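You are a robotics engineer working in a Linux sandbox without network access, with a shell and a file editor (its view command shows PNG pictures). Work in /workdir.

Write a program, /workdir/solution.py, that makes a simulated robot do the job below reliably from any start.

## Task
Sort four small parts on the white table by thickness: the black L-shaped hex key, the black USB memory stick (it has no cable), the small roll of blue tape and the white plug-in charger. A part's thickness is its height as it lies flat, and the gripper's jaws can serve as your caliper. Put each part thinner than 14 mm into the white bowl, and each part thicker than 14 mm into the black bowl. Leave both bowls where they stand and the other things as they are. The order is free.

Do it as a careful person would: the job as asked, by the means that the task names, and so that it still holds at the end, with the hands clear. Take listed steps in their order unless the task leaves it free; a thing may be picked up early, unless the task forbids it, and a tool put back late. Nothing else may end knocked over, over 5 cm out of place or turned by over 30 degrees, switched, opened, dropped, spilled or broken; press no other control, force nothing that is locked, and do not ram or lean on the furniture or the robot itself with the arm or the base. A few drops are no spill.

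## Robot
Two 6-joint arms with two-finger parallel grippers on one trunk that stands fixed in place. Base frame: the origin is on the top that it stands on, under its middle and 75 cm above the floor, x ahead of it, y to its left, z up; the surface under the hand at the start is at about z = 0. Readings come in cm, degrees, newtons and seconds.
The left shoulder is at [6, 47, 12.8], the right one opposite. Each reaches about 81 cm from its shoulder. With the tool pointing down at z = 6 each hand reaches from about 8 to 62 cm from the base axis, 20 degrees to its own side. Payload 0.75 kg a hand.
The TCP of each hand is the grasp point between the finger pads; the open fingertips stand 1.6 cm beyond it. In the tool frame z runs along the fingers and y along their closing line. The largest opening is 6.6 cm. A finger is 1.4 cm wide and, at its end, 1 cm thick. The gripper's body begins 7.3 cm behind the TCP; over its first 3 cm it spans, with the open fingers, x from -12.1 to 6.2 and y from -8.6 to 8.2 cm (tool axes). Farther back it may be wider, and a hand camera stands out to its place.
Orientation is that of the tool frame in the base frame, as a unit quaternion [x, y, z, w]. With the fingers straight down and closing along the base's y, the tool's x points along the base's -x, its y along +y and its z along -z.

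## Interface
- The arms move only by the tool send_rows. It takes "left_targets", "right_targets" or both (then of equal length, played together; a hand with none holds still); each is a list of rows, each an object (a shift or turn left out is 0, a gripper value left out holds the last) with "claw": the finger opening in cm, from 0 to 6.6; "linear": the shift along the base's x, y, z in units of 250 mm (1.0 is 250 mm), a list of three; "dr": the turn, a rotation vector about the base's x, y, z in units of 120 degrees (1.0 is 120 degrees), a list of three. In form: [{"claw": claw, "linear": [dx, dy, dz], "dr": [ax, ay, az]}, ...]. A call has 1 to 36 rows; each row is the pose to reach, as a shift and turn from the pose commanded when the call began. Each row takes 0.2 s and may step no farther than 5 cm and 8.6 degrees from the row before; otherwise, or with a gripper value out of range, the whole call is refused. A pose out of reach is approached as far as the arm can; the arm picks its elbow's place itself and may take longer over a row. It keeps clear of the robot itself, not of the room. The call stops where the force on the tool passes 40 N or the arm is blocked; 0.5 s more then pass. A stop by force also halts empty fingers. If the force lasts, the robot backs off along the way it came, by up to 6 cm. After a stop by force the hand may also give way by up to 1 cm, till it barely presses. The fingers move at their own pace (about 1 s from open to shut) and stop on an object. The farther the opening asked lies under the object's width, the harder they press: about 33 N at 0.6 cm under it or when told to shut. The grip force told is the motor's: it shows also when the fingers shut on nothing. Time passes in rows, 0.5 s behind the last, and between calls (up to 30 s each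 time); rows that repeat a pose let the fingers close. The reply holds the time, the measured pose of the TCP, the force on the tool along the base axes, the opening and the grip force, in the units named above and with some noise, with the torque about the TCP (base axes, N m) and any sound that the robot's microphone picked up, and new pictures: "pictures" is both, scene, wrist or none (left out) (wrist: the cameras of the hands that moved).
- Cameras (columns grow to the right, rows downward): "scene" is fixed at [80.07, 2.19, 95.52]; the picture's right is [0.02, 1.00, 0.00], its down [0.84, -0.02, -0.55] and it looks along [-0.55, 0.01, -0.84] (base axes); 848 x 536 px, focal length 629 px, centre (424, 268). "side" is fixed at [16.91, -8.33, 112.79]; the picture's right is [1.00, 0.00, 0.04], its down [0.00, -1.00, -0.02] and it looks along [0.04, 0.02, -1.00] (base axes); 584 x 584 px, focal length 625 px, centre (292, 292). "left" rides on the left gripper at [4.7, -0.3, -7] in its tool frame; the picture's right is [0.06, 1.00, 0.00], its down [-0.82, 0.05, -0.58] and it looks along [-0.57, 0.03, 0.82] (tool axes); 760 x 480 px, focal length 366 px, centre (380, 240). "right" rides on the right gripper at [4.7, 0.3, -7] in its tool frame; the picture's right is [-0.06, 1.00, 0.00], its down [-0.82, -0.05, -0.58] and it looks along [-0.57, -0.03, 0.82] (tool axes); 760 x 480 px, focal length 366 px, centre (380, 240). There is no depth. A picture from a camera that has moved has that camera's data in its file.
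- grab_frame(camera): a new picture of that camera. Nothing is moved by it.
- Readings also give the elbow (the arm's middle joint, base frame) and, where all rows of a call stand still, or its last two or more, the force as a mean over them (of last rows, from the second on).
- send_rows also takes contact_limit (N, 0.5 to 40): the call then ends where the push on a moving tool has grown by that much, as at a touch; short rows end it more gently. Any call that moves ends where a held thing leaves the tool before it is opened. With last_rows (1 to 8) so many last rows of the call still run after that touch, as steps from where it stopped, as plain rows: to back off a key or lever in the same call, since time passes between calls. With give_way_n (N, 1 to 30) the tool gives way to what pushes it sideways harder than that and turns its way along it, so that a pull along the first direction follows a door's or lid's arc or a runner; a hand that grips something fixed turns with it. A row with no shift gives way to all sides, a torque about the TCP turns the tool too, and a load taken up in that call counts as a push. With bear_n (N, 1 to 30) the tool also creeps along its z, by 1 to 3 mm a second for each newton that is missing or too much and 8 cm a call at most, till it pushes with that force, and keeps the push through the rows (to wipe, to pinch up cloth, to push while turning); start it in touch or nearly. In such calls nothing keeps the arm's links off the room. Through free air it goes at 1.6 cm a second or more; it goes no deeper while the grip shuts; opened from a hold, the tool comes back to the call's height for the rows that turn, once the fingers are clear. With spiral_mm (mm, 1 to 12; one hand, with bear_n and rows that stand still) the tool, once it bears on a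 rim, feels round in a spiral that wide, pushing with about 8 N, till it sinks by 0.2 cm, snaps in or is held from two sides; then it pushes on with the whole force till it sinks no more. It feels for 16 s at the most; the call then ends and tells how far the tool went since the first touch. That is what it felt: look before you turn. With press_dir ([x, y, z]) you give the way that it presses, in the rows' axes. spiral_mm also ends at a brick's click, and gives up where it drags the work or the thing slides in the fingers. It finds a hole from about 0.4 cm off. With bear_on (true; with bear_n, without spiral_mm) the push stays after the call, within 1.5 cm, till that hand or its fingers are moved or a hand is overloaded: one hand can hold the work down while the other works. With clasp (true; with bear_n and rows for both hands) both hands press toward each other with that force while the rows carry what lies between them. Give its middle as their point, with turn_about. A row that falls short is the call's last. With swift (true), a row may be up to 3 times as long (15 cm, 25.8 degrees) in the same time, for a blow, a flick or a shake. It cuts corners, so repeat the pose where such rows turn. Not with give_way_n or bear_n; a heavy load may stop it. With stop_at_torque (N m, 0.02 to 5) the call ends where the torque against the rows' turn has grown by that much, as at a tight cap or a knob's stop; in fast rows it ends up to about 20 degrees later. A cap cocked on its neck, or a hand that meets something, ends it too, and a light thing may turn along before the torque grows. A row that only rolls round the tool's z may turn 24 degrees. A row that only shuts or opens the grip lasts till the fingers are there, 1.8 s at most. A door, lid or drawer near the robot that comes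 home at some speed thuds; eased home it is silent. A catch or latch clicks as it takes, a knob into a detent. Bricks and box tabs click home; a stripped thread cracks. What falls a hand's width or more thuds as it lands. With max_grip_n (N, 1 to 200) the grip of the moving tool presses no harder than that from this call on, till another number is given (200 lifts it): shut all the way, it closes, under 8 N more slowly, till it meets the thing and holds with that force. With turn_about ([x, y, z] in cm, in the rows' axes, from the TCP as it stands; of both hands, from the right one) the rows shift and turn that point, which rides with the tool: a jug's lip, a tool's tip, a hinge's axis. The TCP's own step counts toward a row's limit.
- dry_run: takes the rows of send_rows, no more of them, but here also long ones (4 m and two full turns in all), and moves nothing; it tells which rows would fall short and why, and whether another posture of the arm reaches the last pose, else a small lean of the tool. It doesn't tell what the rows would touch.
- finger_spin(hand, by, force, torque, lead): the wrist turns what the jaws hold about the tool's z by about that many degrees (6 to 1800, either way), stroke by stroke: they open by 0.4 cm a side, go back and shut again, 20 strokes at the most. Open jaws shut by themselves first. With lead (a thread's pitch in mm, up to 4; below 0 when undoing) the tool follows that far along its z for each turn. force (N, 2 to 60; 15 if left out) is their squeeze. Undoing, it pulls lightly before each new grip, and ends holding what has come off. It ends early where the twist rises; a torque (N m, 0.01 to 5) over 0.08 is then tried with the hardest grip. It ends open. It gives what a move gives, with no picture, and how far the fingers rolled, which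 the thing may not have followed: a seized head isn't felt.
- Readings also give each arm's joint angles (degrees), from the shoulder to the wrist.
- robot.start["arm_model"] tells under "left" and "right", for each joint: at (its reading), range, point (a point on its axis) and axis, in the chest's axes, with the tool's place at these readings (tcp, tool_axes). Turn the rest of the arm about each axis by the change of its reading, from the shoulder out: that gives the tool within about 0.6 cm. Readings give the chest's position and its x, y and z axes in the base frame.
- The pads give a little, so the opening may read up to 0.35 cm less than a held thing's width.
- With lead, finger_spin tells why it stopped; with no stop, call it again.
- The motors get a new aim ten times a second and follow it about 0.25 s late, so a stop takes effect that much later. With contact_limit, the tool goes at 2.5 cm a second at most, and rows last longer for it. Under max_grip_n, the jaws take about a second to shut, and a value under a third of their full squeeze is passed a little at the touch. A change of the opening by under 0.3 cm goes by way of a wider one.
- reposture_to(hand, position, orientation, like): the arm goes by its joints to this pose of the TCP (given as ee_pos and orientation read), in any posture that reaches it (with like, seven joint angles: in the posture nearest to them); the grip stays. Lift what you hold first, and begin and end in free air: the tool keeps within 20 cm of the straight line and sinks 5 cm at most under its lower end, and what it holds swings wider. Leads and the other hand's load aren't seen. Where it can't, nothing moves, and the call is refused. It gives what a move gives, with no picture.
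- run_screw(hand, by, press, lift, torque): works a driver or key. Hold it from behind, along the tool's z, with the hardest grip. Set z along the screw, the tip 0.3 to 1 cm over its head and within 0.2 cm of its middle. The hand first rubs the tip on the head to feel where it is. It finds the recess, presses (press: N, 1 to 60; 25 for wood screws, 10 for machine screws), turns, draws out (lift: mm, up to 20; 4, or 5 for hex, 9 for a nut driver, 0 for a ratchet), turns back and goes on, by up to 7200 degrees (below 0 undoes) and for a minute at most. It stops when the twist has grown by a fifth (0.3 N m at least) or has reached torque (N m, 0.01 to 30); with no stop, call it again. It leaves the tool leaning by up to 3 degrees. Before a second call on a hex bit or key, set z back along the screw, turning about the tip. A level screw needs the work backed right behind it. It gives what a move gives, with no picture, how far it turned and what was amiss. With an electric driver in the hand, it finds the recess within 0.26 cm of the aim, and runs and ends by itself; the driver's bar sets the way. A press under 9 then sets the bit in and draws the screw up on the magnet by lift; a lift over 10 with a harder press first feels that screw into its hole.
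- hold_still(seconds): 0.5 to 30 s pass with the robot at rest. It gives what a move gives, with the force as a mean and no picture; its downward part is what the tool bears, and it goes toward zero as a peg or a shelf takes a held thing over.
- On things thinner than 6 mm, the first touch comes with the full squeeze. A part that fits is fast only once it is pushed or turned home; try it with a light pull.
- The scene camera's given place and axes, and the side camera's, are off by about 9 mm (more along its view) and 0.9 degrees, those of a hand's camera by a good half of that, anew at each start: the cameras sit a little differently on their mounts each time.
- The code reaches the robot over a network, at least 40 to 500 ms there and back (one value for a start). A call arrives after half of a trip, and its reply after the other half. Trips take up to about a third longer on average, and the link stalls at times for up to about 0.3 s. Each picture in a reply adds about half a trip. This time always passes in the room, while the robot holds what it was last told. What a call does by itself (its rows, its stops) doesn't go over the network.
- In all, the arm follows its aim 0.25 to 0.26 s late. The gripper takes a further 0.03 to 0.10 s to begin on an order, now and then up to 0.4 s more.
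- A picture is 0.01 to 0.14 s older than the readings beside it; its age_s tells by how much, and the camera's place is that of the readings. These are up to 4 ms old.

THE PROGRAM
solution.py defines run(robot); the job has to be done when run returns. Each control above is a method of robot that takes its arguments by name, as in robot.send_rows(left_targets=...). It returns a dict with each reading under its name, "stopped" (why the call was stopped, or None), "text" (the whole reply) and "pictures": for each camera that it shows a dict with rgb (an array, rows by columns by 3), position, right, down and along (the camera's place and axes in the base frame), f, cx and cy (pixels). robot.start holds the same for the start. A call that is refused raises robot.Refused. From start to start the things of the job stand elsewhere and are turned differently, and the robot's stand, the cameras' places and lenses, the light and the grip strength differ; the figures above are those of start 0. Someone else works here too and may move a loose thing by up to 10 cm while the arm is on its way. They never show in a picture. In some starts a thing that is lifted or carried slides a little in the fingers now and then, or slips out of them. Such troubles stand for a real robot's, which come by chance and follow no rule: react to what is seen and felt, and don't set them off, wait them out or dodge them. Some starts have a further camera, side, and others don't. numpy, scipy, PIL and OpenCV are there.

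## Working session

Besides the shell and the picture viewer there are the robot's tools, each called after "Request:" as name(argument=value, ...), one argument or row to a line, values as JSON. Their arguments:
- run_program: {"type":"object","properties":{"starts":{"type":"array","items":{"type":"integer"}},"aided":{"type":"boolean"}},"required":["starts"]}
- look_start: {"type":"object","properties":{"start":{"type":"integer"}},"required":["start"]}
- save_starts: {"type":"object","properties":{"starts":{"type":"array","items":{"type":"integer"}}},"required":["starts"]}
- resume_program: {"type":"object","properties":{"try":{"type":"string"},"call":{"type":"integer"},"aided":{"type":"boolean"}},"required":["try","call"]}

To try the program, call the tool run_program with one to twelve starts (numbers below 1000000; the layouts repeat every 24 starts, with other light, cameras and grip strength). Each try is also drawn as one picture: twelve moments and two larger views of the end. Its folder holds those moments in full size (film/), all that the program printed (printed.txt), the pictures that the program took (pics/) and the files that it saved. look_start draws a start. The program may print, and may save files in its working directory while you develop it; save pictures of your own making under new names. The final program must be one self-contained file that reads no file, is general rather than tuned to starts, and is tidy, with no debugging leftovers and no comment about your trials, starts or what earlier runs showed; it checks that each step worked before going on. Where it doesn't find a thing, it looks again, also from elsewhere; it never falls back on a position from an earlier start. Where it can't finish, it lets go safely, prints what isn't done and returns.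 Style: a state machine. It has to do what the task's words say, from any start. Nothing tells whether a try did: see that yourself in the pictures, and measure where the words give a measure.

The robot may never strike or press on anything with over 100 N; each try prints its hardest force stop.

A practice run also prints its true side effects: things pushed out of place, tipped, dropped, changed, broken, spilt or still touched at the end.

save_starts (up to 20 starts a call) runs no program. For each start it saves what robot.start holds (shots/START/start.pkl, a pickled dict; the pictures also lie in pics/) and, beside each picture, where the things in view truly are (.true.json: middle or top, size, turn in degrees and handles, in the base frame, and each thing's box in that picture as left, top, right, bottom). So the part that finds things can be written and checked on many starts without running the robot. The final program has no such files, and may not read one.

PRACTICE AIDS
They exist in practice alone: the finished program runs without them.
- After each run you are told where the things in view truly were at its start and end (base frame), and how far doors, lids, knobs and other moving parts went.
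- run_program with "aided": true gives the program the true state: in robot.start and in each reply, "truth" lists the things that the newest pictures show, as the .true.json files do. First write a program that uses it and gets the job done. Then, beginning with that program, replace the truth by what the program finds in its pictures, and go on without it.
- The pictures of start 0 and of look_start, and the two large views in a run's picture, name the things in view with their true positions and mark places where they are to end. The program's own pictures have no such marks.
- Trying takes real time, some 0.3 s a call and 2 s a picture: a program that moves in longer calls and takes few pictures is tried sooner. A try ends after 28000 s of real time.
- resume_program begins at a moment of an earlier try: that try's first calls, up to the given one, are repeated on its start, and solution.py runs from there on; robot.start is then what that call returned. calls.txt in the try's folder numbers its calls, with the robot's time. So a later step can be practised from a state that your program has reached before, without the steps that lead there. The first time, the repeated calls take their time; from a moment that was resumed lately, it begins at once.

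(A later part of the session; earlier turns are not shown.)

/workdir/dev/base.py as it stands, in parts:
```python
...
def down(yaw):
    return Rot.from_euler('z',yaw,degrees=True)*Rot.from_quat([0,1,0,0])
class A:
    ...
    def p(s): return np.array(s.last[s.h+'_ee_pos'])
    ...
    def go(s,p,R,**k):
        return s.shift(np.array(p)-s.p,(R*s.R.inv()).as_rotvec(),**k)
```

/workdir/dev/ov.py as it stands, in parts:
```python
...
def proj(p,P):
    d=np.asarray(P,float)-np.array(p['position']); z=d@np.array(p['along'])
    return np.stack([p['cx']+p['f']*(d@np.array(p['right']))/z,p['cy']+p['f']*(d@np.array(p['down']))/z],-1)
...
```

View /workdir/dev/m0.jpg

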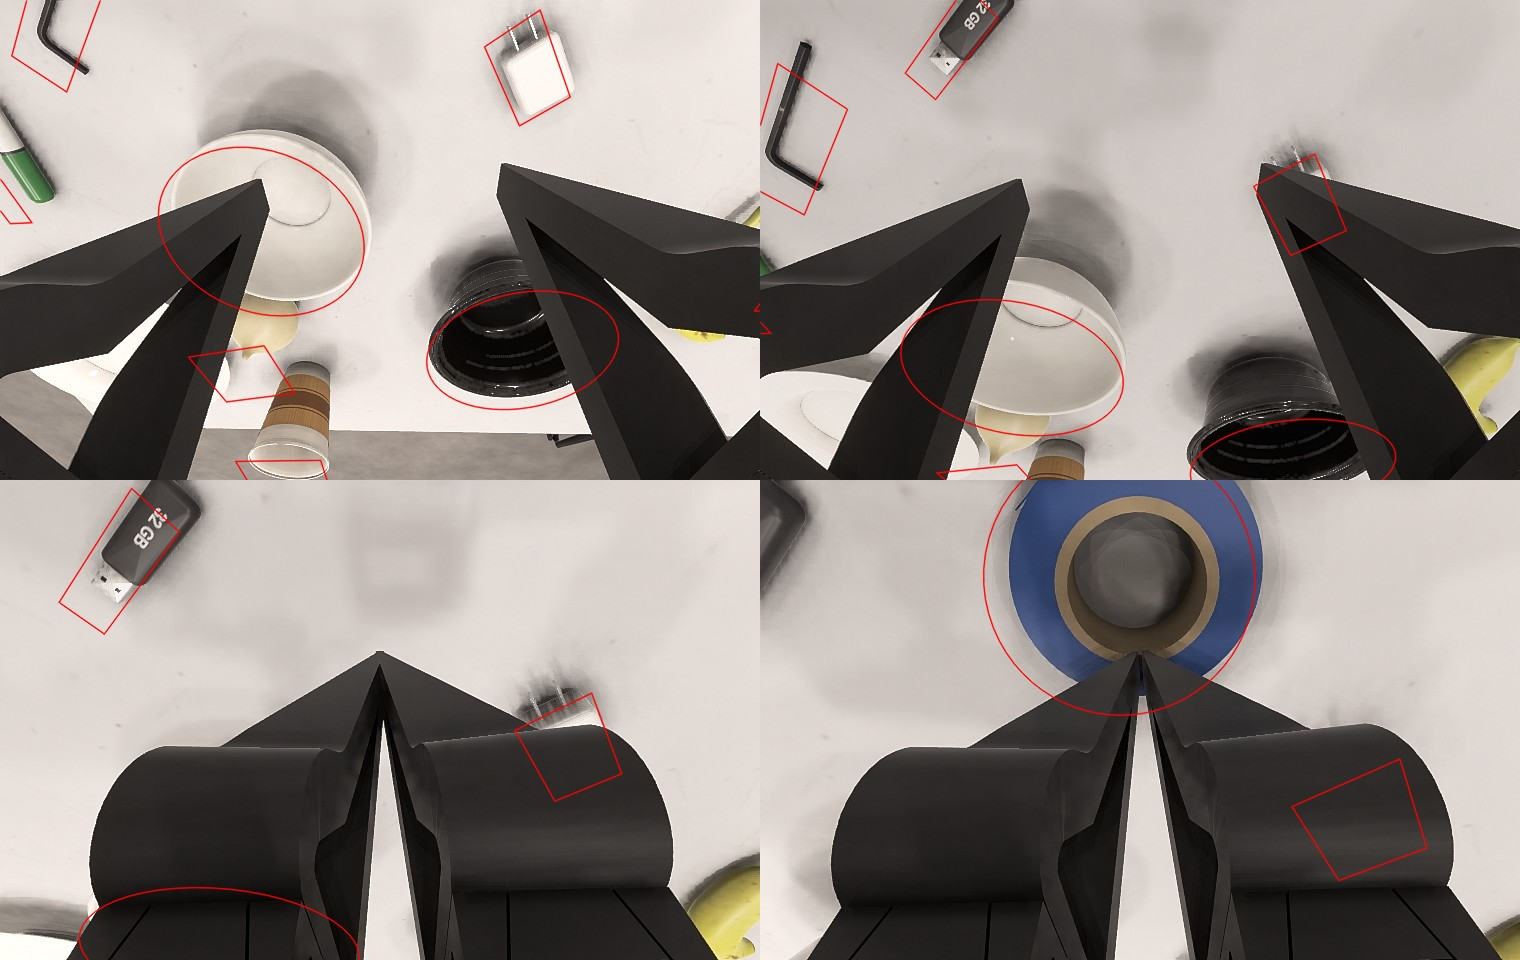

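```bash
cd /workdir; cat > dev/geo.py <<'E'
import numpy as np,cv2,pickle,json,sys
sys.path.insert(0,'dev')
from ov import proj
from scipy.spatial.transform import Rotation as Rot
from scipy.optimize import least_squares
def truth(s,c): return json.load(open(f'shots/{s}/pics/000_{c}.true.json'))['things']
def solid(t):
    c=np.array(t['centre']); sx,sy,sz=t['size']; u=np.linspace(0,2*np.pi,72)
    if 'tape' in t['name']: return np.vstack([np.c_[c[0]+3.0*np.cos(u),c[1]+3.0*np.sin(u),u*0+z] for z in (0,1.9)])
    if 'bowl' in t['name']: return np.vstack([np.c_[c[0]+r*np.cos(u),c[1]+r*np.sin(u),u*0+z] for r,z in ((3.5,0),(5.3,2),(sx/2,sz))])
    if 'onion' in t['name']: return np.vstack([np.c_[c[0]+3.7*np.cos(u)*np.cos(v),c[1]+3.7*np.sin(u)*np.cos(v),u*0+3.4+3.4*np.sin(v)] for v in np.linspace(-1.5,1.5,12)])
def fix(p,T):
    T=[t for t in T if t['name'] in('insulating tape','cereal bowl','takeout bowl','onion')]
    def mk(x):
        R=Rot.from_rotvec(np.radians(x[:3])); q=dict(p); q['position']=p['position']+x[3:]
        for k in('right','down','along'): q[k]=R.apply(p[k])
        return q
    def res(x):
        q=mk(x); r=[]
        for t in T:
            uv=proj(q,solid(t)); r+=list(np.r_[uv.min(0),uv.max(0)]-t['box'])
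        return np.r_[r,x[:3],x[3:]]
    return mk(least_squares(res,np.zeros(6),loss='cauchy').x)
def ring(x,y,r,z):
    u=np.linspace(0,2*np.pi,40); return np.c_[x+r*np.cos(u),y+r*np.sin(u),u*0+z]
def box(x0,x1,y0,y1,z): return np.array([[x0,y0,z],[x1,y0,z],[x1,y1,z],[x0,y1,z],[x0,y0,z]])
if __name__=='__main__':
    ims=[]
    for s in (11,10,13,23):
        st=pickle.load(open(f'shots/{s}/start.pkl','rb')); p=fix(st['pictures']['scene'],truth(s,'scene'))
        im=cv2.convertScaleAbs(p['rgb'][:,:,::-1],alpha=1.0)
        im=(255*(im/255.)**.6).astype(np.uint8)
        C=[ring(0,0,4.5,0),ring(0,0,4.5,3.5),ring(0,0,3,8.5),np.array([[0,0,8],[-14,0,60]])]
        for sy in(47,-47): C+=[ring(6,sy,10,0),ring(6,sy,10,1),ring(6,sy,6.5,8),ring(6,sy,4,16)]
        for h in('left','right'):
            R=Rot.from_quat(st[h+'_orientation']); t=np.array(st[h+'_ee_pos'])
            for b in (box(-3.2,3.2,-8.6,8.6,-7.3),box(-12.1,-6,-3,3,-8),box(3,6.2,-1.3,1.3,-7.3),box(-.5,.5,-3.3,3.3,1.6),box(-1.8,1.8,-5.5,5.5,-5)): C.append(R.apply(b)+t)
        for c in C: cv2.polylines(im,[np.round(proj(p,c)*16).astype(np.int32)],False,(0,0,255),1,cv2.LINE_AA,4)
        ims.append(im)
    cv2.imwrite('dev/m0.jpg',np.vstack([np.hstack(ims[:2]),np.hstack(ims[2:4])]),[1,90])
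E
python3 dev/geo.py; python3 - <<'E'
import json,glob,collections
seen=collections.defaultdict(list)
for s in range(24):
    for c in('scene','side'):
        for t in json.load(open(f'/workdir/shots/{s}/pics/000_{c}.true.json'))['things']:
            if t['name'] in('paper cup','onion','marker pen','banana','tape wad'): seen[t['name']].append((t['centre'],t.get('size')))
import numpy as np
for k,v in seen.items(): a=np.array([x[0] for x in v]); print(k,a.min(0),a.max(0),v[0][1])
E
```

```text
marker pen [ 21.  -53.6   0.9] [ 37.8 -38.    0.9] [13.5, 2.0, 1.8]
onion [ 42.  -35.6   3.9] [ 58.8 -20.    3.9] [7.4, 7.4, 7.8]
banana [39.5 19.2  1.6] [44.5 24.2  1.6] None
paper cup [ 56.  -33.6   5.6] [ 72.8 -18.    5.6] [9.0, 8.8, 11.2]
```

View /workdir/dev/m0.jpg

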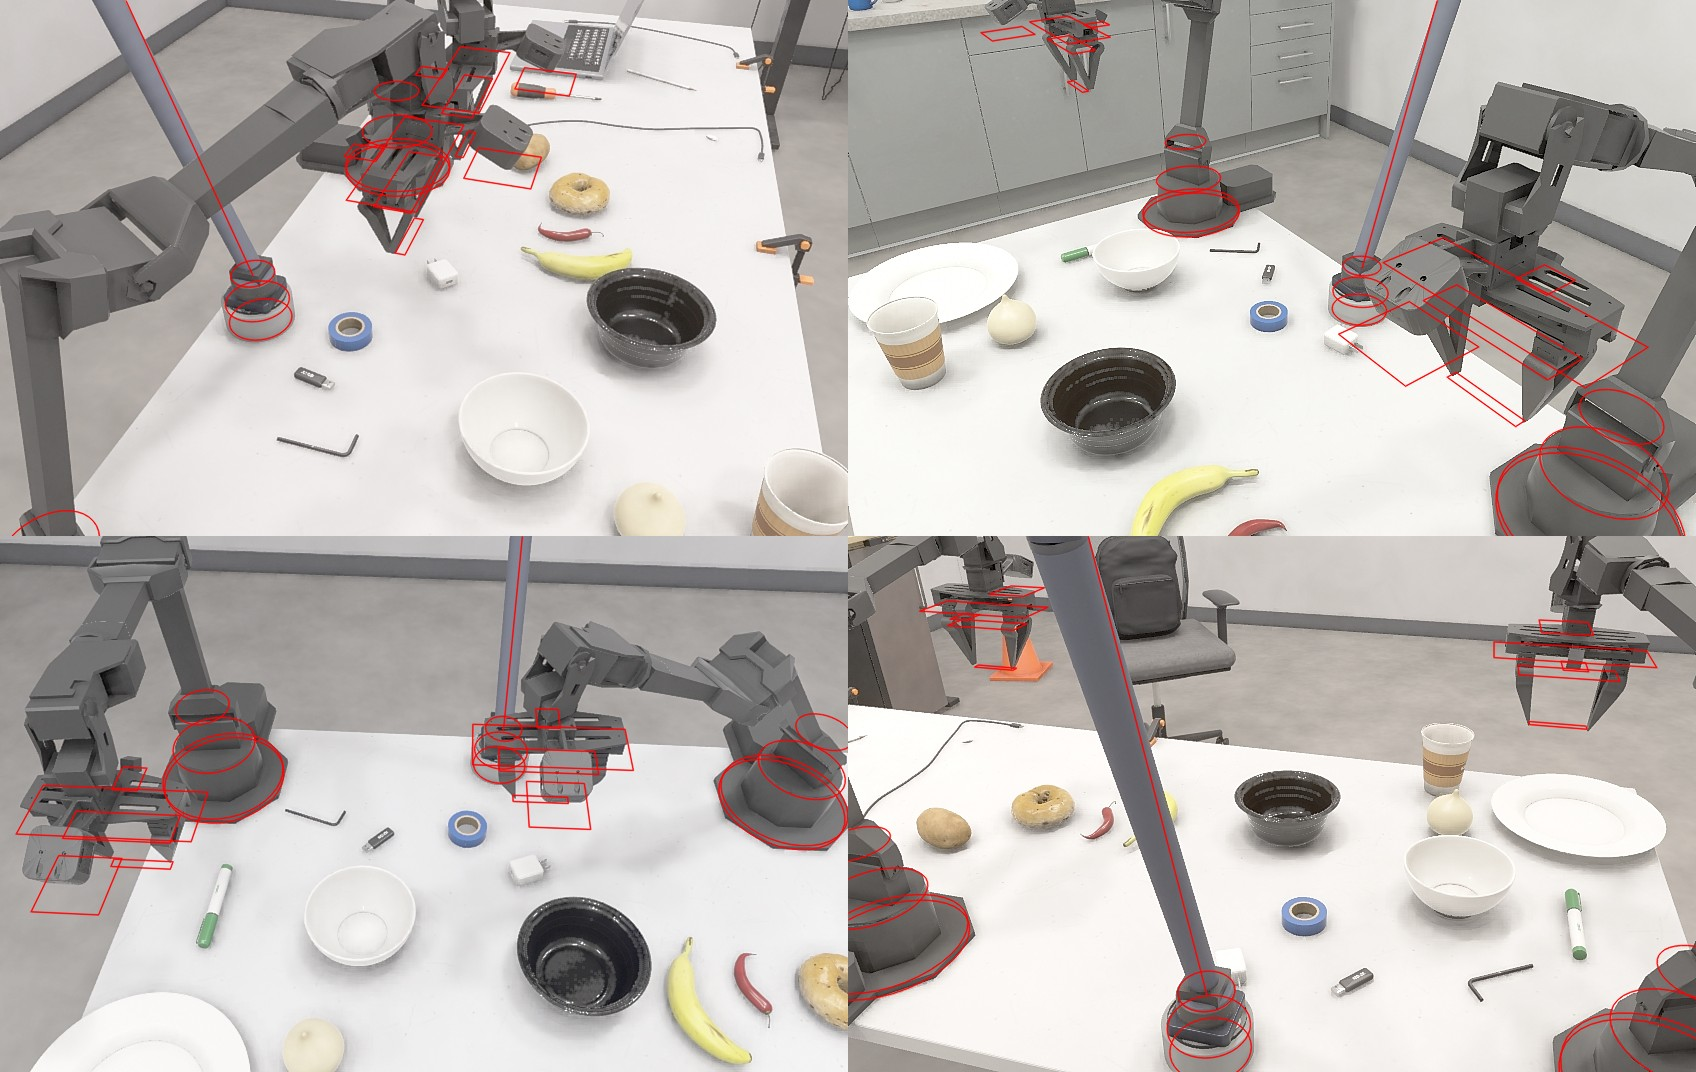

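```bash
cd /workdir; cat dev/base.py > solution.py; cat >> solution.py <<'E'
import re
def run(robot):
    a=A(robot,'right')
    S=np.array([6,-47.])
    def pose(x,y,z,rel,lr,lt=0):
        th=np.degrees(np.arctan2(y-S[1],x-S[0]))
        Rz=Rot.from_euler('z',th,degrees=True)
        return np.array([x,y,z]),Rz*Rot.from_rotvec([lt,-lr,0],degrees=True)*down(rel)
    def dry(ps):
        rows=[{'linear':list((p-a.p)/25),'dr':list(np.degrees((R*a.R.inv()).as_rotvec())/120)} for p,R in ps]
        return robot.dry_run(right_targets=rows)['text']
    def pol(r,th): return S[0]+r*np.cos(np.radians(th)),S[1]+r*np.sin(np.radians(th))
    def first(t):
        m=re.search(r'rows? (\d+)',t); return int(m.group(1))-1 if m else None
    a.go(*pose(*pol(30,60),15,0,0))
    k=0
    for z in(1.6,12):
      for lr in(0,-15,-30):
        out=[]
        for rel in(0,30,60,90,120,150,-90):
            rs=np.arange(26,8,-.5)
            t=dry([pose(*pol(r,60),z,rel,lr) for r in rs]); i=first(t)
            if k<2: print(t[:600]); k+=1
            out.append((rel,None if i is None else float(rs[i])))
        print('base z',z,'lean',lr,out)
    for z in(1.6,8,14):
        out=[]
        for lr in(0,15,30,45,60):
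            rs=np.arange(46,81,1.)
            t=dry([pose(*pol(r,50),z,0,lr) for r in rs]); i=first(t)
            out.append((lr,None if i is None else float(rs[i])))
        print('far z',z,out)
    for az in(-60,0,45):
        out=[]
        for yaw in(0,30,60,90,120,150,180,-30,-60):
            ds=np.arange(22,4.4,-.5)
            t=dry([(np.array([d*np.cos(np.radians(az)),d*np.sin(np.radians(az)),1.6]),down(yaw)) for d in ds]); i=first(t)
            out.append((yaw,None if i is None else float(ds[i])))
        print('mast az',az,out)
E
```

```text
(no output)
```

Request:
run_program(
  starts=[3],
)

```text
start 3: the program ran to its end; ended at 10 s after 85 calls; force stops 0; side effects: none; picture: runs/004_start3/film.png
truly, at the start (base frame, cm): usb stick middle [12.4, -19.0, 0.5], turned 71.0 degrees; cereal bowl middle [34.2, -29.0, 3.4], turned 59.0 degrees; usb charger middle [13.3, 5.2, 1.2], turned 19.0 degrees; takeout bowl middle [43.0, 7.8, 3.5], turned 14.0 degrees; insulating tape middle [24.2, 0.1, 1.0], turned -118.0 degrees; hex key middle [13.6, -27.7, 0.3], turned -150.0 degrees; raisin bagel middle [41.0, 44.3, 1.9]; potato middle [29.9, 55.9, 2.6], turned 70.0 degrees; marker pen middle [32.0, -41.6, 0.9], turned 0.0 degrees; chilli middle [40.9, 32.8, 0.9], turned 0.0 degrees; banana middle [44.5, 24.2, 1.6]; onion middle [53.0, -23.6, 3.9], turned 10.0 degrees; wide usb plug middle [24.6, 68.8, 0.3], turned -140.0 degrees; long usb cable middle [53.8, 77.0, 0.2]; dinner plate middle [60.0, -43.6, 1.3], turned 0.0 degrees
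truly, at the end (base frame, cm): usb stick middle [12.4, -19.0, 0.5], turned 71.0 degrees; cereal bowl middle [34.2, -29.0, 3.4], turned 59.0 degrees; usb charger middle [13.3, 5.2, 1.2], turned 19.0 degrees; takeout bowl middle [43.0, 7.8, 3.5], turned 14.0 degrees; insulating tape middle [24.2, 0.1, 1.0], turned -118.0 degrees; hex key middle [13.6, -27.7, 0.3], turned -150.0 degrees; marker pen middle [32.0, -41.6, 0.9], turned 0.0 degrees; raisin bagel middle [41.0, 44.3, 1.9]; potato middle [29.9, 55.9, 2.6], turned 70.0 degrees; chilli middle [40.9, 32.8, 0.9], turned 0.0 degrees; onion middle [53.0, -23.6, 3.9], turned 10.0 degrees; banana middle [44.5, 24.2, 1.6]; wide usb plug middle [24.6, 68.8, 0.3], turned -140.0 degrees; long usb cable middle [53.8, 77.0, 0.2]
 d [ -8.33   8.86 -14.25] t 2.6 [20.89, -21.15, 15.5] [ 0.3 -0.3 59.6] F [2.1, 0.5, 7.6] gap 6.61 0.1 None
right hand would fall short: row 25, 26, 27, 28, 29, 30, 31, 32, 33, 34, 35, 36 (row 25: the arm would meet the robot's body; short by 0.4 cm and 0.0 degrees; no clear posture reaches the last pose from here)
right hand would fall short: row 23, 24, 25, 26, 27, 28, 29, 30, 31, 32, 33, 34, 35, 36 (row 23: the arm would meet the robot's body; short by 0.4 cm and 0.0 degrees; no clear posture reaches the last pose from here)
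base z 1.6 lean 0 [(0, 14.0), (30, 15.0), (60, 16.5), (90, 17.0), (120, 17.0), (150, 15.5), (-90, 17.5)]
base z 1.6 lean -15 [(0, 12.0), (30, 13.0), (60, 15.5), (90, 15.5), (120, 16.0), (150, 14.5), (-90, 15.5)]
base z 1.6 lean -30 [(0, 10.5), (30, 11.5), (60, 13.5), (90, 14.5), (120, 14.5), (150, 13.0), (-90, 14.5)]
base z 12 lean 0 [(0, None), (30, None), (60, 10.0), (90, 10.0), (120, 9.5), (150, None), (-90, 10.0)]
base z 12 lean -15 [(0, None), (30, None), (60, 9.5), (90, 9.5), (120, 9.0), (150, None), (-90, 9.5)]
base z 12 lean -30 [(0, None), (30, None), (60, None), (90, None), (120, None), (150, None), (-90, None)]
far z 1.6 [(0, 61.0), (15, 66.0), (30, 71.0), (45, 75.0), (60, 78.0)]
far z 8 [(0, 59.0), (15, 65.0), (30, 70.0), (45, 75.0), (60, 78.0)]
far z 14 [(0, 58.0), (15, 63.0), (30, 69.0), (45, 74.0), (60, 78.0)]
mast az -60 [(0, 10.5), (30, 10.5), (60, 10.5), (90, 8.0), (120, 13.0), (150, 10.0), (180, 10.5), (-30, 7.5), (-60, 8.5)]
mast az 0 [(0, 8.5), (30, 7.5), (60, 10.5), (90, 10.5), (120, 10.5), (150, 8.0), (180, 13.0), (-30, 7.5), (-60, 10.5)]
mast az 45 [(0, 22.0), (30, 22.0), (60, 22.0), (90, 22.0), (120, 22.0), (150, 22.0), (180, 22.0), (-30, 22.0), (-60, 22.0)]
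```

```bash
cd /workdir; cat > dev/m_head.py <<'E'
import itertools
from dataclasses import dataclass, field

import cv2
import numpy as np
from scipy import ndimage, optimize
from scipy.spatial.transform import Rotation
E
cat > dev/m_motion.py <<'E'


# --------------------------------------------------------------------------------------
# Poses and the room that the hand needs (cm and degrees, base frame unless noted)
# --------------------------------------------------------------------------------------

FINGERS_DOWN = Rotation.from_quat([0, 1, 0, 0])
MAX_GAP = 6.6
TIP = 1.6           # the fingertips, beyond the TCP
WRIST = 20.0        # the wrist's centre, behind the TCP
REACH = 59.0        # shoulder to wrist, with the elbow still bent
MAX_ROLL = 160.0    # the wrist's turn against the arm's heading


def wrap(angle):
    return (angle + 180.0) % 360.0 - 180.0


def unit(angle):
    return np.array([np.cos(np.radians(angle)), np.sin(np.radians(angle))])


def bearing(vector):
    return float(np.degrees(np.arctan2(vector[1], vector[0])))


def spin(angle):
    """The plane rotation by this angle, for row vectors."""
    return np.array([unit(angle), unit(angle + 90)])


@dataclass
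class Pose:
    """A TCP pose. The hand camera faces along yaw; the fingertips lean toward lean."""
    place: np.ndarray
    yaw: float
    lean: np.ndarray = field(default_factory=lambda: np.zeros(2))

    def __post_init__(self):
        self.place = np.array(self.place, float)
        self.turn = (Rotation.from_rotvec([self.lean[1], -self.lean[0], 0], degrees=True)
                     * Rotation.from_rotvec([0, 0, self.yaw], degrees=True) * FINGERS_DOWN)
        self.axes = self.turn.as_matrix()

    @staticmethod
    def read(place, quaternion):
        turn = Rotation.from_quat(quaternion)
        fingers = turn.apply([0, 0, 1])
        lean = np.degrees(np.arccos(np.clip(-fingers[2], -1, 1))) * unit(bearing(fingers))
        upright = Rotation.from_rotvec([-lean[1], lean[0], 0], degrees=True) * turn
        return Pose(place, bearing(upright.apply([-1, 0, 0])), lean)

    def point(self, in_tool):
        return self.place + np.asarray(in_tool) @ self.axes.T

    def shifted(self, by):
        return Pose(self.place + by, self.yaw, self.lean)

    def raised(self, by):
        return self.shifted([0, 0, by])

    def tip_height(self, gap):
        """The height of the lowest corner of the fingertips."""
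        corners = [(x, y, TIP) for x in (-0.4, 0.4) for y in (-gap / 2, gap / 2)]
        return float(self.point(corners)[:, 2].min())


def hand_points(gap):
    """Points on the skin of the fingers, the rail, the camera mounts and the wrist (tool frame)."""
    points = []
    for z, width, thickness in ((TIP, 0.5, 0.3), (0, 0.8, 1.0), (-2.5, 1.4, 1.8), (-5, 2.0, 2.6)):
        points += [(x, side * (gap / 2 + y), z)
                   for x in (-width, width) for side in (-1, 1) for y in (0, thickness)]
    points += itertools.product((-3, 0, 3), (-8.6, -6, -3, 0, 3, 6, 8.6), (-7.5, -10.3))
    points += itertools.product((-12.1, -9, -6), (-3, 0, 3), (-8.5, -12))
    points += itertools.product((4.6, 6.2), (-1.2, 1.2), (-7, -9))
    points += itertools.product((-3, 3), (-3, 3), (-14, -20))
    return np.array(points, float)


@dataclass
class Post:
    """An upright round obstacle; its radius runs from foot to top."""
    centre: np.ndarray
    foot: float
    top: float
    height: float
    hollow: bool = False

    def distance(self, points):
        radial = np.linalg.norm(points[..., :2] - self.centre, axis=-1)
        wall = np.array([self.top - self.foot, self.height])
        offset = np.stack([radial - self.foot, points[..., 2]], axis=-1)
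        along = np.clip(offset @ wall / (wall @ wall), 0, 1)
        to_wall = np.linalg.norm(offset - along[..., None] * wall, axis=-1)
        if self.hollow:
            return to_wall
        inside = offset[..., 0] < wall[0] * np.clip(points[..., 2] / self.height, 0, 1)
        return np.where(inside, np.maximum(points[..., 2] - self.height, -to_wall), to_wall)


@dataclass
class Rod:
    """An obstacle round a line segment."""
    start: np.ndarray
    end: np.ndarray
    radius: float

    def distance(self, points):
        line = self.end - self.start
        along = np.clip((points - self.start) @ line / (line @ line), 0, 1)
        return np.linalg.norm(points - self.start - along[..., None] * line, axis=-1) - self.radius


def robot_body(shoulders):
    """The robot's fixed parts: the mast with its foot, and the arms' bases."""
    body = [Post(np.zeros(2), 4.9, 4.9, 4.5), Post(np.zeros(2), 4.2, 2.2, 10.5),
            Rod(np.array([0, 0, 8.0]), np.array([-17, 0, 60.0]), 1.8)]
    for shoulder in shoulders:
        body += [Post(shoulder[:2], 10.3, 10.3, 1.0), Post(shoulder[:2], 7.0, 7.0, 9.0),
                 Post(shoulder[:2], 7.0, 4.0, 17.0)]
    return body


def clearance(poses, points, obstacles):
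    """The least distance from these tool-frame points to any obstacle, over all the poses."""
    cloud = np.concatenate([pose.point(points) for pose in poses])
    return min((float(obstacle.distance(cloud).min()) for obstacle in obstacles), default=99.0)


# --------------------------------------------------------------------------------------
# One arm
# --------------------------------------------------------------------------------------

class Blocked(Exception):
    """A move was stopped or refused."""


class Arm:
    def __init__(self, robot, name):
        self.robot, self.name = robot, name
        start = robot.start
        self.shoulder = np.add(start["arm_model"][name]["point"][1], start["chest position"])
        self.reply = start
        self.aim = self.pose

    @property
    def pose(self):
        return Pose.read(self.reply[self.name + "_ee_pos"], self.reply[self.name + "_orientation"])

    @property
    def gap(self):
        return self.reply[self.name + "_finger_gap"]

    @property
    def upward_force(self):
        return self.reply.get(self.name + "_mean force", self.reply[self.name + "_force"])[2]

    def heading(self, place):
        return bearing(place[:2] - self.shoulder[:2])

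    def roll(self, pose):
        return wrap(pose.yaw - self.heading(pose.place))

    def stretch(self, pose):
        return float(np.linalg.norm(pose.point([0, 0, -WRIST]) - self.shoulder))

    def between(self, a, b, step):
        """Evenly spaced poses after a up to b, swinging round the shoulder."""
        def polar(pose):
            radius = np.linalg.norm(pose.place[:2] - self.shoulder[:2])
            return np.r_[radius, self.heading(pose.place), pose.place[2], self.roll(pose), pose.lean]

        first, change = polar(a), polar(b) - polar(a)
        arc = np.radians(change[1]) * max(first[0], first[0] + change[0])
        length = np.linalg.norm([change[0], arc, change[2]])
        turn = abs(change[1] + change[3]) + np.linalg.norm(change[4:])
        count = int(np.ceil(max(length / step, turn / 8.0, 1)))
        poses = []
        for share in np.arange(1, count + 1) / count:
            radius, heading, z, roll, *lean = first + share * change
            place = np.r_[self.shoulder[:2] + radius * unit(heading), z]
            poses.append(Pose(place, heading + roll, np.array(lean)))
        return poses

    def path(self, waypoints, step=4.0):
        corners = [self.aim, *waypoints]
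        return [pose for a, b in zip(corners, corners[1:]) for pose in self.between(a, b, step)]

    def rows(self, poses):
        return [{"linear": ((pose.place - self.aim.place) / 25).tolist(),
                 "dr": ((pose.turn * self.aim.turn.inv()).as_rotvec(degrees=True) / 120).tolist()}
                for pose in poses]

    def send(self, poses, gap=None, **options):
        """Plays the poses; returns why the robot stopped short, or None."""
        for first in range(0, len(poses), 21):
            batch = poses[first:first + 21]
            rows = self.rows(batch)
            if gap is not None:
                rows = [dict(row, claw=float(np.clip(gap, 0, MAX_GAP))) for row in rows]
            try:
                self.reply = self.robot.send_rows(**{self.name + "_targets": rows}, **options)
            except self.robot.Refused as refusal:
                raise Blocked(str(refusal)) from refusal
            if self.reply["stopped"]:
                self.aim = self.pose
                return self.reply["stopped"]
            self.aim = batch[-1]
        return None

    def move(self, *waypoints, gap=None, step=4.0, **options):
        poses = self.path(waypoints, step)
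        stopped = self.send(poses + poses[-1:], gap, **options)
        if stopped:
            raise Blocked(stopped)

    def nudge(self, target, **options):
        """Moves by the difference between the target and the measured pose."""
        now = self.pose
        self.move(Pose(self.aim.place + target.place - now.place,
                       self.aim.yaw + wrap(target.yaw - now.yaw),
                       self.aim.lean + target.lean - now.lean), **options)

    def can_reach(self, waypoints):
        """Asks the robot whether it can run through these poses without meeting itself."""
        poses = self.path(waypoints, step=12.0)
        poses = poses[::-1][::len(poses) // 36 + 1][::-1]
        try:
            reply = self.robot.dry_run(**{self.name + "_targets": self.rows(poses)})
        except self.robot.Refused:
            return False
        return "fall short" not in reply["text"]
E
cat > dev/collect.py <<'E'

import pickle
def run(robot):
    arms={h:Arm(robot,h) for h in('left','right')}
    body=robot_body([a.shoulder for a in arms.values()])
    log=[]
    T={t['name']:t for t in robot.start['truth']}
    def snap(a,tag,cam=None):
        r=robot.grab_frame(camera=cam or a.name)
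        for t in r['truth']: T[t['name']]=t
        p=r['pictures'][cam or a.name]
        log.append(dict(tag=tag,cam=cam or a.name,pic=dict(p,rgb=cv2.imencode('.png',p['rgb'])[1]),truth=dict(T),pose=(a.reply[a.name+'_ee_pos'],a.reply[a.name+'_orientation']),gap=a.gap,keys=list(r)))
    def park(a): a.move(Pose(np.r_[a.aim.place[:2],max(a.aim.place[2],24)],a.aim.yaw,a.aim.lean),Pose([30,a.shoulder[1],28],0),gap=6.6)
    for a in arms.values(): park(a); snap(a,'park')
    snap(a,'park','scene'); snap(a,'park','side')
    cur=None
    for n in('hex key','usb stick','insulating tape','cereal bowl','usb charger','takeout bowl'):
        c=np.array(T[n]['centre']); a=arms['left' if c[1]>-3 or n=='usb charger' and c[1]>-8 else 'right']
        if cur is not None and cur is not a: park(cur)
        cur=a
        try:
            if 'bowl' in n:
                th=a.heading(c); 
                for lean in(0,15,30):
                    g=Pose([c[0],c[1],14],th,lean*unit(th))
                    if a.stretch(g)<58: break
                a.move(Pose(np.r_[a.aim.place[:2],16],a.aim.yaw,a.aim.lean),g.shifted(np.r_[-6*unit(th),3]),gap=1.5); snap(a,n+' far')
                a.move(g); snap(a,n+' near'); snap(a,n+' near','scene'); continue
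            best=None
            for yaw in T[n]['yaw']+np.array([0,180,90,270] if n in('hex key','insulating tape') else [0,180]):
                for lean in (0,15):
                    g=Pose([c[0],c[1],5],yaw,lean*unit(a.heading(c)))
                    cl=clearance([g,g.raised(10)],hand_points(6.6),body)
                    cost=abs(a.roll(g))/100+3*max(0,3-cl)+lean/10+10*(a.stretch(g.raised(10))>58.5)+10*(abs(a.roll(g))>160)
                    if best is None or cost<best[0]: best=cost,g,cl
            g=best[1]; print(n,a.name,np.round(best[0],1),best[2],a.roll(g))
            via=Pose(np.r_[g.place[:2]+[8,0],18],g.yaw,g.lean)
            a.move(Pose(np.r_[a.aim.place[:2]+[3,0],max(18,a.aim.place[2])],a.aim.yaw,a.aim.lean),via,g.raised(10).shifted(np.r_[-2*unit(g.yaw),0]),gap=6.6); snap(a,n+' 15')
            a.move(g.raised(4).shifted(np.r_[-1*unit(g.yaw),0])); snap(a,n+' 9')
            gap={'hex key':2.4,'usb stick':4,'insulating tape':3,'usb charger':6}[n]
            a.move(g.raised(0.7),gap=gap); snap(a,n+' 5')
            e=[np.round(a.pose.place-g.raised(.7).place,2)]
            for i in range(3):
                a.nudge(g.raised(.7)); e.append(np.round(a.pose.place-g.raised(.7).place,2))
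            print('  settle',*e)
            a.move(g.raised(12))
        except Blocked as b: print(n,'blocked',b)
    park(cur)
    print(log[0]['keys'])
    pickle.dump(log,open('log.pkl','wb'))
E
cat dev/m_head.py dev/m_motion.py dev/collect.py > solution.py
```

```text
(no output)
```

Request:
run_program(
  starts=[5,30,33,4],
  aided=true,
)

```text
start 5: the program ran to its end; ended at 62 s after 58 calls; force stops 0; side effects: none; picture: runs/005_start5/film.png
truly, at the start (base frame, cm): usb stick middle [18.5, -14.9, 0.5], turned -95.0 degrees; cereal bowl middle [30.8, -14.0, 3.4], turned 0.0 degrees; usb charger middle [9.1, 7.9, 1.2], turned -40.0 degrees; takeout bowl middle [39.0, 8.7, 3.5], turned -151.0 degrees; insulating tape middle [9.6, -5.1, 1.0], turned 85.0 degrees; hex key middle [17.0, -32.0, 0.3], turned -167.0 degrees; raisin bagel middle [41.0, 44.3, 1.9]; marker pen middle [24.8, -38.0, 0.9], turned 0.0 degrees; chilli middle [40.9, 32.8, 0.9], turned 0.0 degrees; dinner plate middle [52.8, -40.0, 1.3], turned 0.0 degrees; onion middle [45.8, -20.0, 3.9], turned 10.0 degrees; banana middle [44.5, 24.2, 1.6]; paper cup middle [59.8, -18.0, 5.6], turned 0.0 degrees; long usb cable middle [53.8, 77.0, 0.2]
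truly, at the end (base frame, cm): usb stick middle [18.5, -14.9, 0.5], turned -95.0 degrees; cereal bowl middle [30.8, -14.0, 3.4], turned 0.0 degrees; usb charger middle [9.1, 7.9, 1.2], turned -40.0 degrees; takeout bowl middle [39.0, 8.7, 3.5], turned -151.0 degrees; insulating tape middle [9.6, -5.1, 1.0], turned 85.0 degrees; hex key middle [17.0, -32.0, 0.3], turned -167.0 degrees; raisin bagel middle [41.0, 44.3, 1.9]; marker pen middle [24.8, -38.0, 0.9], turned 0.0 degrees; chilli middle [40.9, 32.8, 0.9], turned 0.0 degrees; dinner plate middle [52.8, -40.0, 1.3], turned 0.0 degrees; banana middle [44.5, 24.2, 1.6]; onion middle [45.8, -20.0, 3.9], turned 10.0 degrees
hex key right 0.4 5.7891717860739 -40.74118478193935
  settle [-0.09 -0.13  0.6 ] [ 0.03 -0.16 -0.05] [-0.12 -0.09 -0.18] [-0.12 -0.06 -0.15]
usb stick right 0.2 12.97602398075391 16.263436756239543
  settle [ 0.03 -0.24  0.58] [-0.08  0.   -0.12] [-0.08 -0.12 -0.25] [-0.02 -0.03 -0.08]
insulating tape right 0.9 3.0668836700602076 -90.11293966361444
  settle [-0.33 -0.03  0.54] [ 0.19  0.   -0.04] [ 0.13 -0.04 -0.16] [ 0.   -0.11 -0.19]
usb charger left 2.0 3.0554934112641368 45.499414690325665
  settle [-0.05  0.09  0.71] [-0.07  0.02 -0.11] [ 0.04  0.08 -0.14] [ 0.15  0.15 -0.17]
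['stopped', 'text', 'taken', 'truth', 'pictures']

start 30: the program ran to its end; ended at 78 s after 61 calls; force stops 0; side effects: none; picture: runs/005_start30/film.png
truly, at the start (base frame, cm): usb stick middle [22.4, -8.5, 0.5], turned -151.0 degrees; cereal bowl middle [40.8, -18.5, 3.4], turned 0.0 degrees; usb charger middle [18.0, 15.3, 1.2], turned 169.0 degrees; takeout bowl middle [52.0, 8.6, 3.5], turned -20.0 degrees; insulating tape middle [31.9, -0.2, 1.0], turned 118.0 degrees; hex key middle [13.6, -18.2, 0.3], turned 11.0 degrees; banana middle [44.5, 24.2, 1.6]; marker pen middle [35.1, -38.0, 0.9], turned 0.0 degrees; chilli middle [40.9, 32.8, 0.9], turned 0.0 degrees; onion middle [56.1, -20.0, 3.9], turned 10.0 degrees; raisin bagel middle [41.0, 44.3, 1.9]
truly, at the end (base frame, cm): usb stick middle [22.4, -8.5, 0.5], turned -151.0 degrees; cereal bowl middle [40.8, -18.5, 3.4], turned 0.0 degrees; usb charger middle [18.0, 15.3, 1.2], turned 169.0 degrees; takeout bowl middle [52.0, 8.6, 3.5], turned -20.0 degrees; insulating tape middle [31.9, -0.2, 1.0], turned 118.0 degrees; hex key middle [11.8, -8.0, 0.3], turned -16.0 degrees; banana middle [44.5, 24.2, 1.6]; marker pen middle [35.1, -38.0, 0.9], turned 0.0 degrees; onion middle [56.1, -20.0, 3.9], turned 10.0 degrees; chilli middle [40.9, 32.8, 0.9], turned 0.0 degrees; paper cup middle [70.1, -18.0, 5.6], turned 0.0 degrees; dinner plate middle [63.1, -40.0, 1.3], turned 0.0 degrees; raisin bagel middle [41.0, 44.3, 1.9]
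hex key right 0.3 9.132632240199108 25.76902936698974
  settle [-0.04 -0.15  0.64] [-0.09 -0.02  0.  ] [ 0.    0.   -0.03] [-0.01 -0.02 -0.06]
usb stick right 0.4 13.51688632036106 -37.93448795652145
  settle [-0.04 -0.03  0.71] [-0.03 -0.05 -0.05] [ 0.07 -0.1  -0.14] [-0.09 -0.13 -0.17]
insulating tape left 0.0 19.746412151751503 -0.7403972519275612
  settle [11.41  4.78  4.47] [-0.13  0.3  -1.97] [-0.03  0.    0.01] [-0.06 -0.01  0.04]
usb charger left 0.6 13.14844570544789 58.28768495967097
  settle [ 23.57 -12.8    2.35] [ 0.17  0.38 -0.29] [ 0.   -0.06  0.06] [-0.05 -0.07  0.07]
['stopped', 'text', 'taken', 'truth', 'pictures']

start 33: the program ran to its end; ended at 89 s after 62 calls; force stops 0; side effects: none; picture: runs/005_start33/film.png
truly, at the start (base frame, cm): usb stick middle [18.1, -25.0, 0.5], turned -77.0 degrees; cereal bowl middle [38.1, -17.1, 3.4], turned 85.0 degrees; usb charger middle [19.8, 4.8, 1.2], turned -162.0 degrees; takeout bowl middle [39.2, 8.4, 3.5], turned -72.0 degrees; insulating tape middle [17.0, -2.4, 1.0], turned 177.0 degrees; hex key middle [26.9, -33.9, 0.3], turned -153.0 degrees; marker pen middle [32.0, -42.5, 0.9], turned 0.0 degrees; banana middle [44.5, 24.2, 1.6]; chilli middle [40.9, 32.8, 0.9], turned 0.0 degrees; onion middle [53.0, -24.5, 3.9], turned 10.0 degrees
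truly, at the end (base frame, cm): usb stick middle [18.1, -25.0, 0.5], turned -77.0 degrees; cereal bowl middle [38.1, -17.1, 3.4], turned 85.0 degrees; usb charger middle [19.8, 4.8, 1.2], turned -162.0 degrees; takeout bowl middle [39.2, 8.4, 3.5], turned -72.0 degrees; insulating tape middle [17.0, -2.4, 1.0], turned 177.0 degrees; hex key middle [31.6, -32.1, 0.3], turned -154.0 degrees; marker pen middle [32.0, -42.5, 0.9], turned 0.0 degrees; raisin bagel middle [41.0, 44.3, 1.9]; chilli middle [40.9, 32.8, 0.9], turned 0.0 degrees; banana middle [44.5, 24.2, 1.6]; dinner plate middle [60.0, -44.5, 1.3], turned 0.0 degrees; onion middle [53.0, -24.5, 3.9], turned 10.0 degrees
hex key right 0.1 11.780390489684404 -5.111272051256776
  settle [-0.21 -0.22  0.33] [-0.21 -0.18 -0.23] [-0.02 -0.03 -0.07] [-0.03  0.08 -0.05]
usb stick right 0.4 11.261707996928187 41.7798063043972
  settle [-0.04 -0.12  0.47] [-0.01 -0.02 -0.01] [-0.03 -0.04 -0.08] [-0.04 -0.05 -0.11]
insulating tape left 0.2 6.736152172749084 -15.544774720542705
  settle [0.06 0.3  0.75] [-0.05  0.14 -0.1 ] [-0.01 -0.06 -0.12] [-0.05 -0.03 -0.23]
usb charger left 0.9 11.884151745236766 89.89977620344735
  settle [-0.29  0.18  1.  ] [-0.04  0.41 -0.37] [ 0.05 -0.03 -0.09] [ 0.07 -0.05 -0.08]
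['stopped', 'text', 'taken', 'truth', 'pictures']

start 4: the program ran to its end; ended at 66 s after 60 calls; force stops 0; side effects: none; picture: runs/005_start4/film.png
truly, at the start (base frame, cm): usb stick middle [13.3, -18.6, 0.5], turned 100.0 degrees; cereal bowl middle [31.2, -25.8, 3.4], turned 87.0 degrees; usb charger middle [14.0, 0.4, 1.2], turned 137.0 degrees; takeout bowl middle [43.6, -2.1, 3.5], turned 99.0 degrees; insulating tape middle [18.6, -8.9, 1.0], turned 69.0 degrees; hex key middle [11.8, -35.1, 0.3], turned 14.0 degrees; potato middle [29.9, 50.9, 2.6], turned 70.0 degrees; marker pen middle [27.2, -43.0, 0.9], turned 0.0 degrees; raisin bagel middle [41.0, 39.3, 1.9]; onion middle [48.2, -25.0, 3.9], turned 10.0 degrees; wide usb plug middle [24.6, 63.8, 0.3], turned -140.0 degrees; chilli middle [40.9, 27.8, 0.9], turned 0.0 degrees; dinner plate middle [55.2, -45.0, 1.3], turned 0.0 degrees; banana middle [44.5, 19.2, 1.6]; paper cup middle [62.2, -23.0, 5.6], turned 0.0 degrees
truly, at the end (base frame, cm): usb stick middle [13.3, -18.6, 0.5], turned 100.0 degrees; cereal bowl middle [31.2, -25.8, 3.4], turned 87.0 degrees; usb charger middle [14.0, 0.4, 1.2], turned 137.0 degrees; takeout bowl middle [43.6, -2.1, 3.5], turned 99.0 degrees; insulating tape middle [18.6, -8.9, 1.0], turned 69.0 degrees; hex key middle [11.8, -35.1, 0.3], turned 14.0 degrees; potato middle [29.9, 50.9, 2.6], turned 70.0 degrees; raisin bagel middle [41.0, 39.3, 1.9]; chilli middle [40.9, 27.8, 0.9], turned 0.0 degrees; marker pen middle [27.2, -43.0, 0.9], turned 0.0 degrees; banana middle [44.5, 19.2, 1.6]; cross screwdriver middle [31.0, 81.0, 1.5], turned 8.0 degrees; long usb cable middle [53.8, 72.0, 0.2]
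hex key right 3.9 1.8276134279875882 39.98338811957262
  settle [ 0.02 -1.31  4.98] [ 0.02 -1.25  4.59] [ 0.1  -0.31  1.29] [ 0.09 -0.32  1.24]
usb stick right 0.2 9.24900259814156 24.406163897138924
  settle [ 0.38 -3.04 12.22] [ 0.09  0.07 -0.29] [-0.06 -0.03 -0.46] [-0.1  -0.32 -0.46]
insulating tape right 0.0 10.032200180959924 -2.705094197487824
  settle [ 0.58 -3.3  12.06] [-0.08  0.31  0.02] [-0.16  0.01 -0.26] [-0.11 -0.06 -0.32]
usb charger left 0.4 5.269998936454511 37.27480928442253
  settle [-0.5  -0.04  0.12] [ 0.17  0.12 -0.21] [ 0.05  0.14 -0.25] [ 0.13  0.06 -0.05]
['stopped', 'text', 'taken', 'truth', 'pictures']
```

```bash
cd /workdir; python3 - <<'E'
s=open('dev/m_motion.py').read()
s=s.replace("""            if self.reply["stopped"]:
""","""            if np.linalg.norm(self.pose.place-batch[-1].place)>2 and first+21>=len(poses) or 'short' in self.reply['text']: print('DBG',self.name,batch[-1].place,self.pose.place,[l for l in self.reply['text'].split(chr(10)) if not l.startswith(('left_','right_','chest'))])
            if self.reply["stopped"]:
""")
open('solution.py','w').write(open('dev/m_head.py').read()+s+open('dev/collect.py').read())
E
```

```text
(no output)
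```

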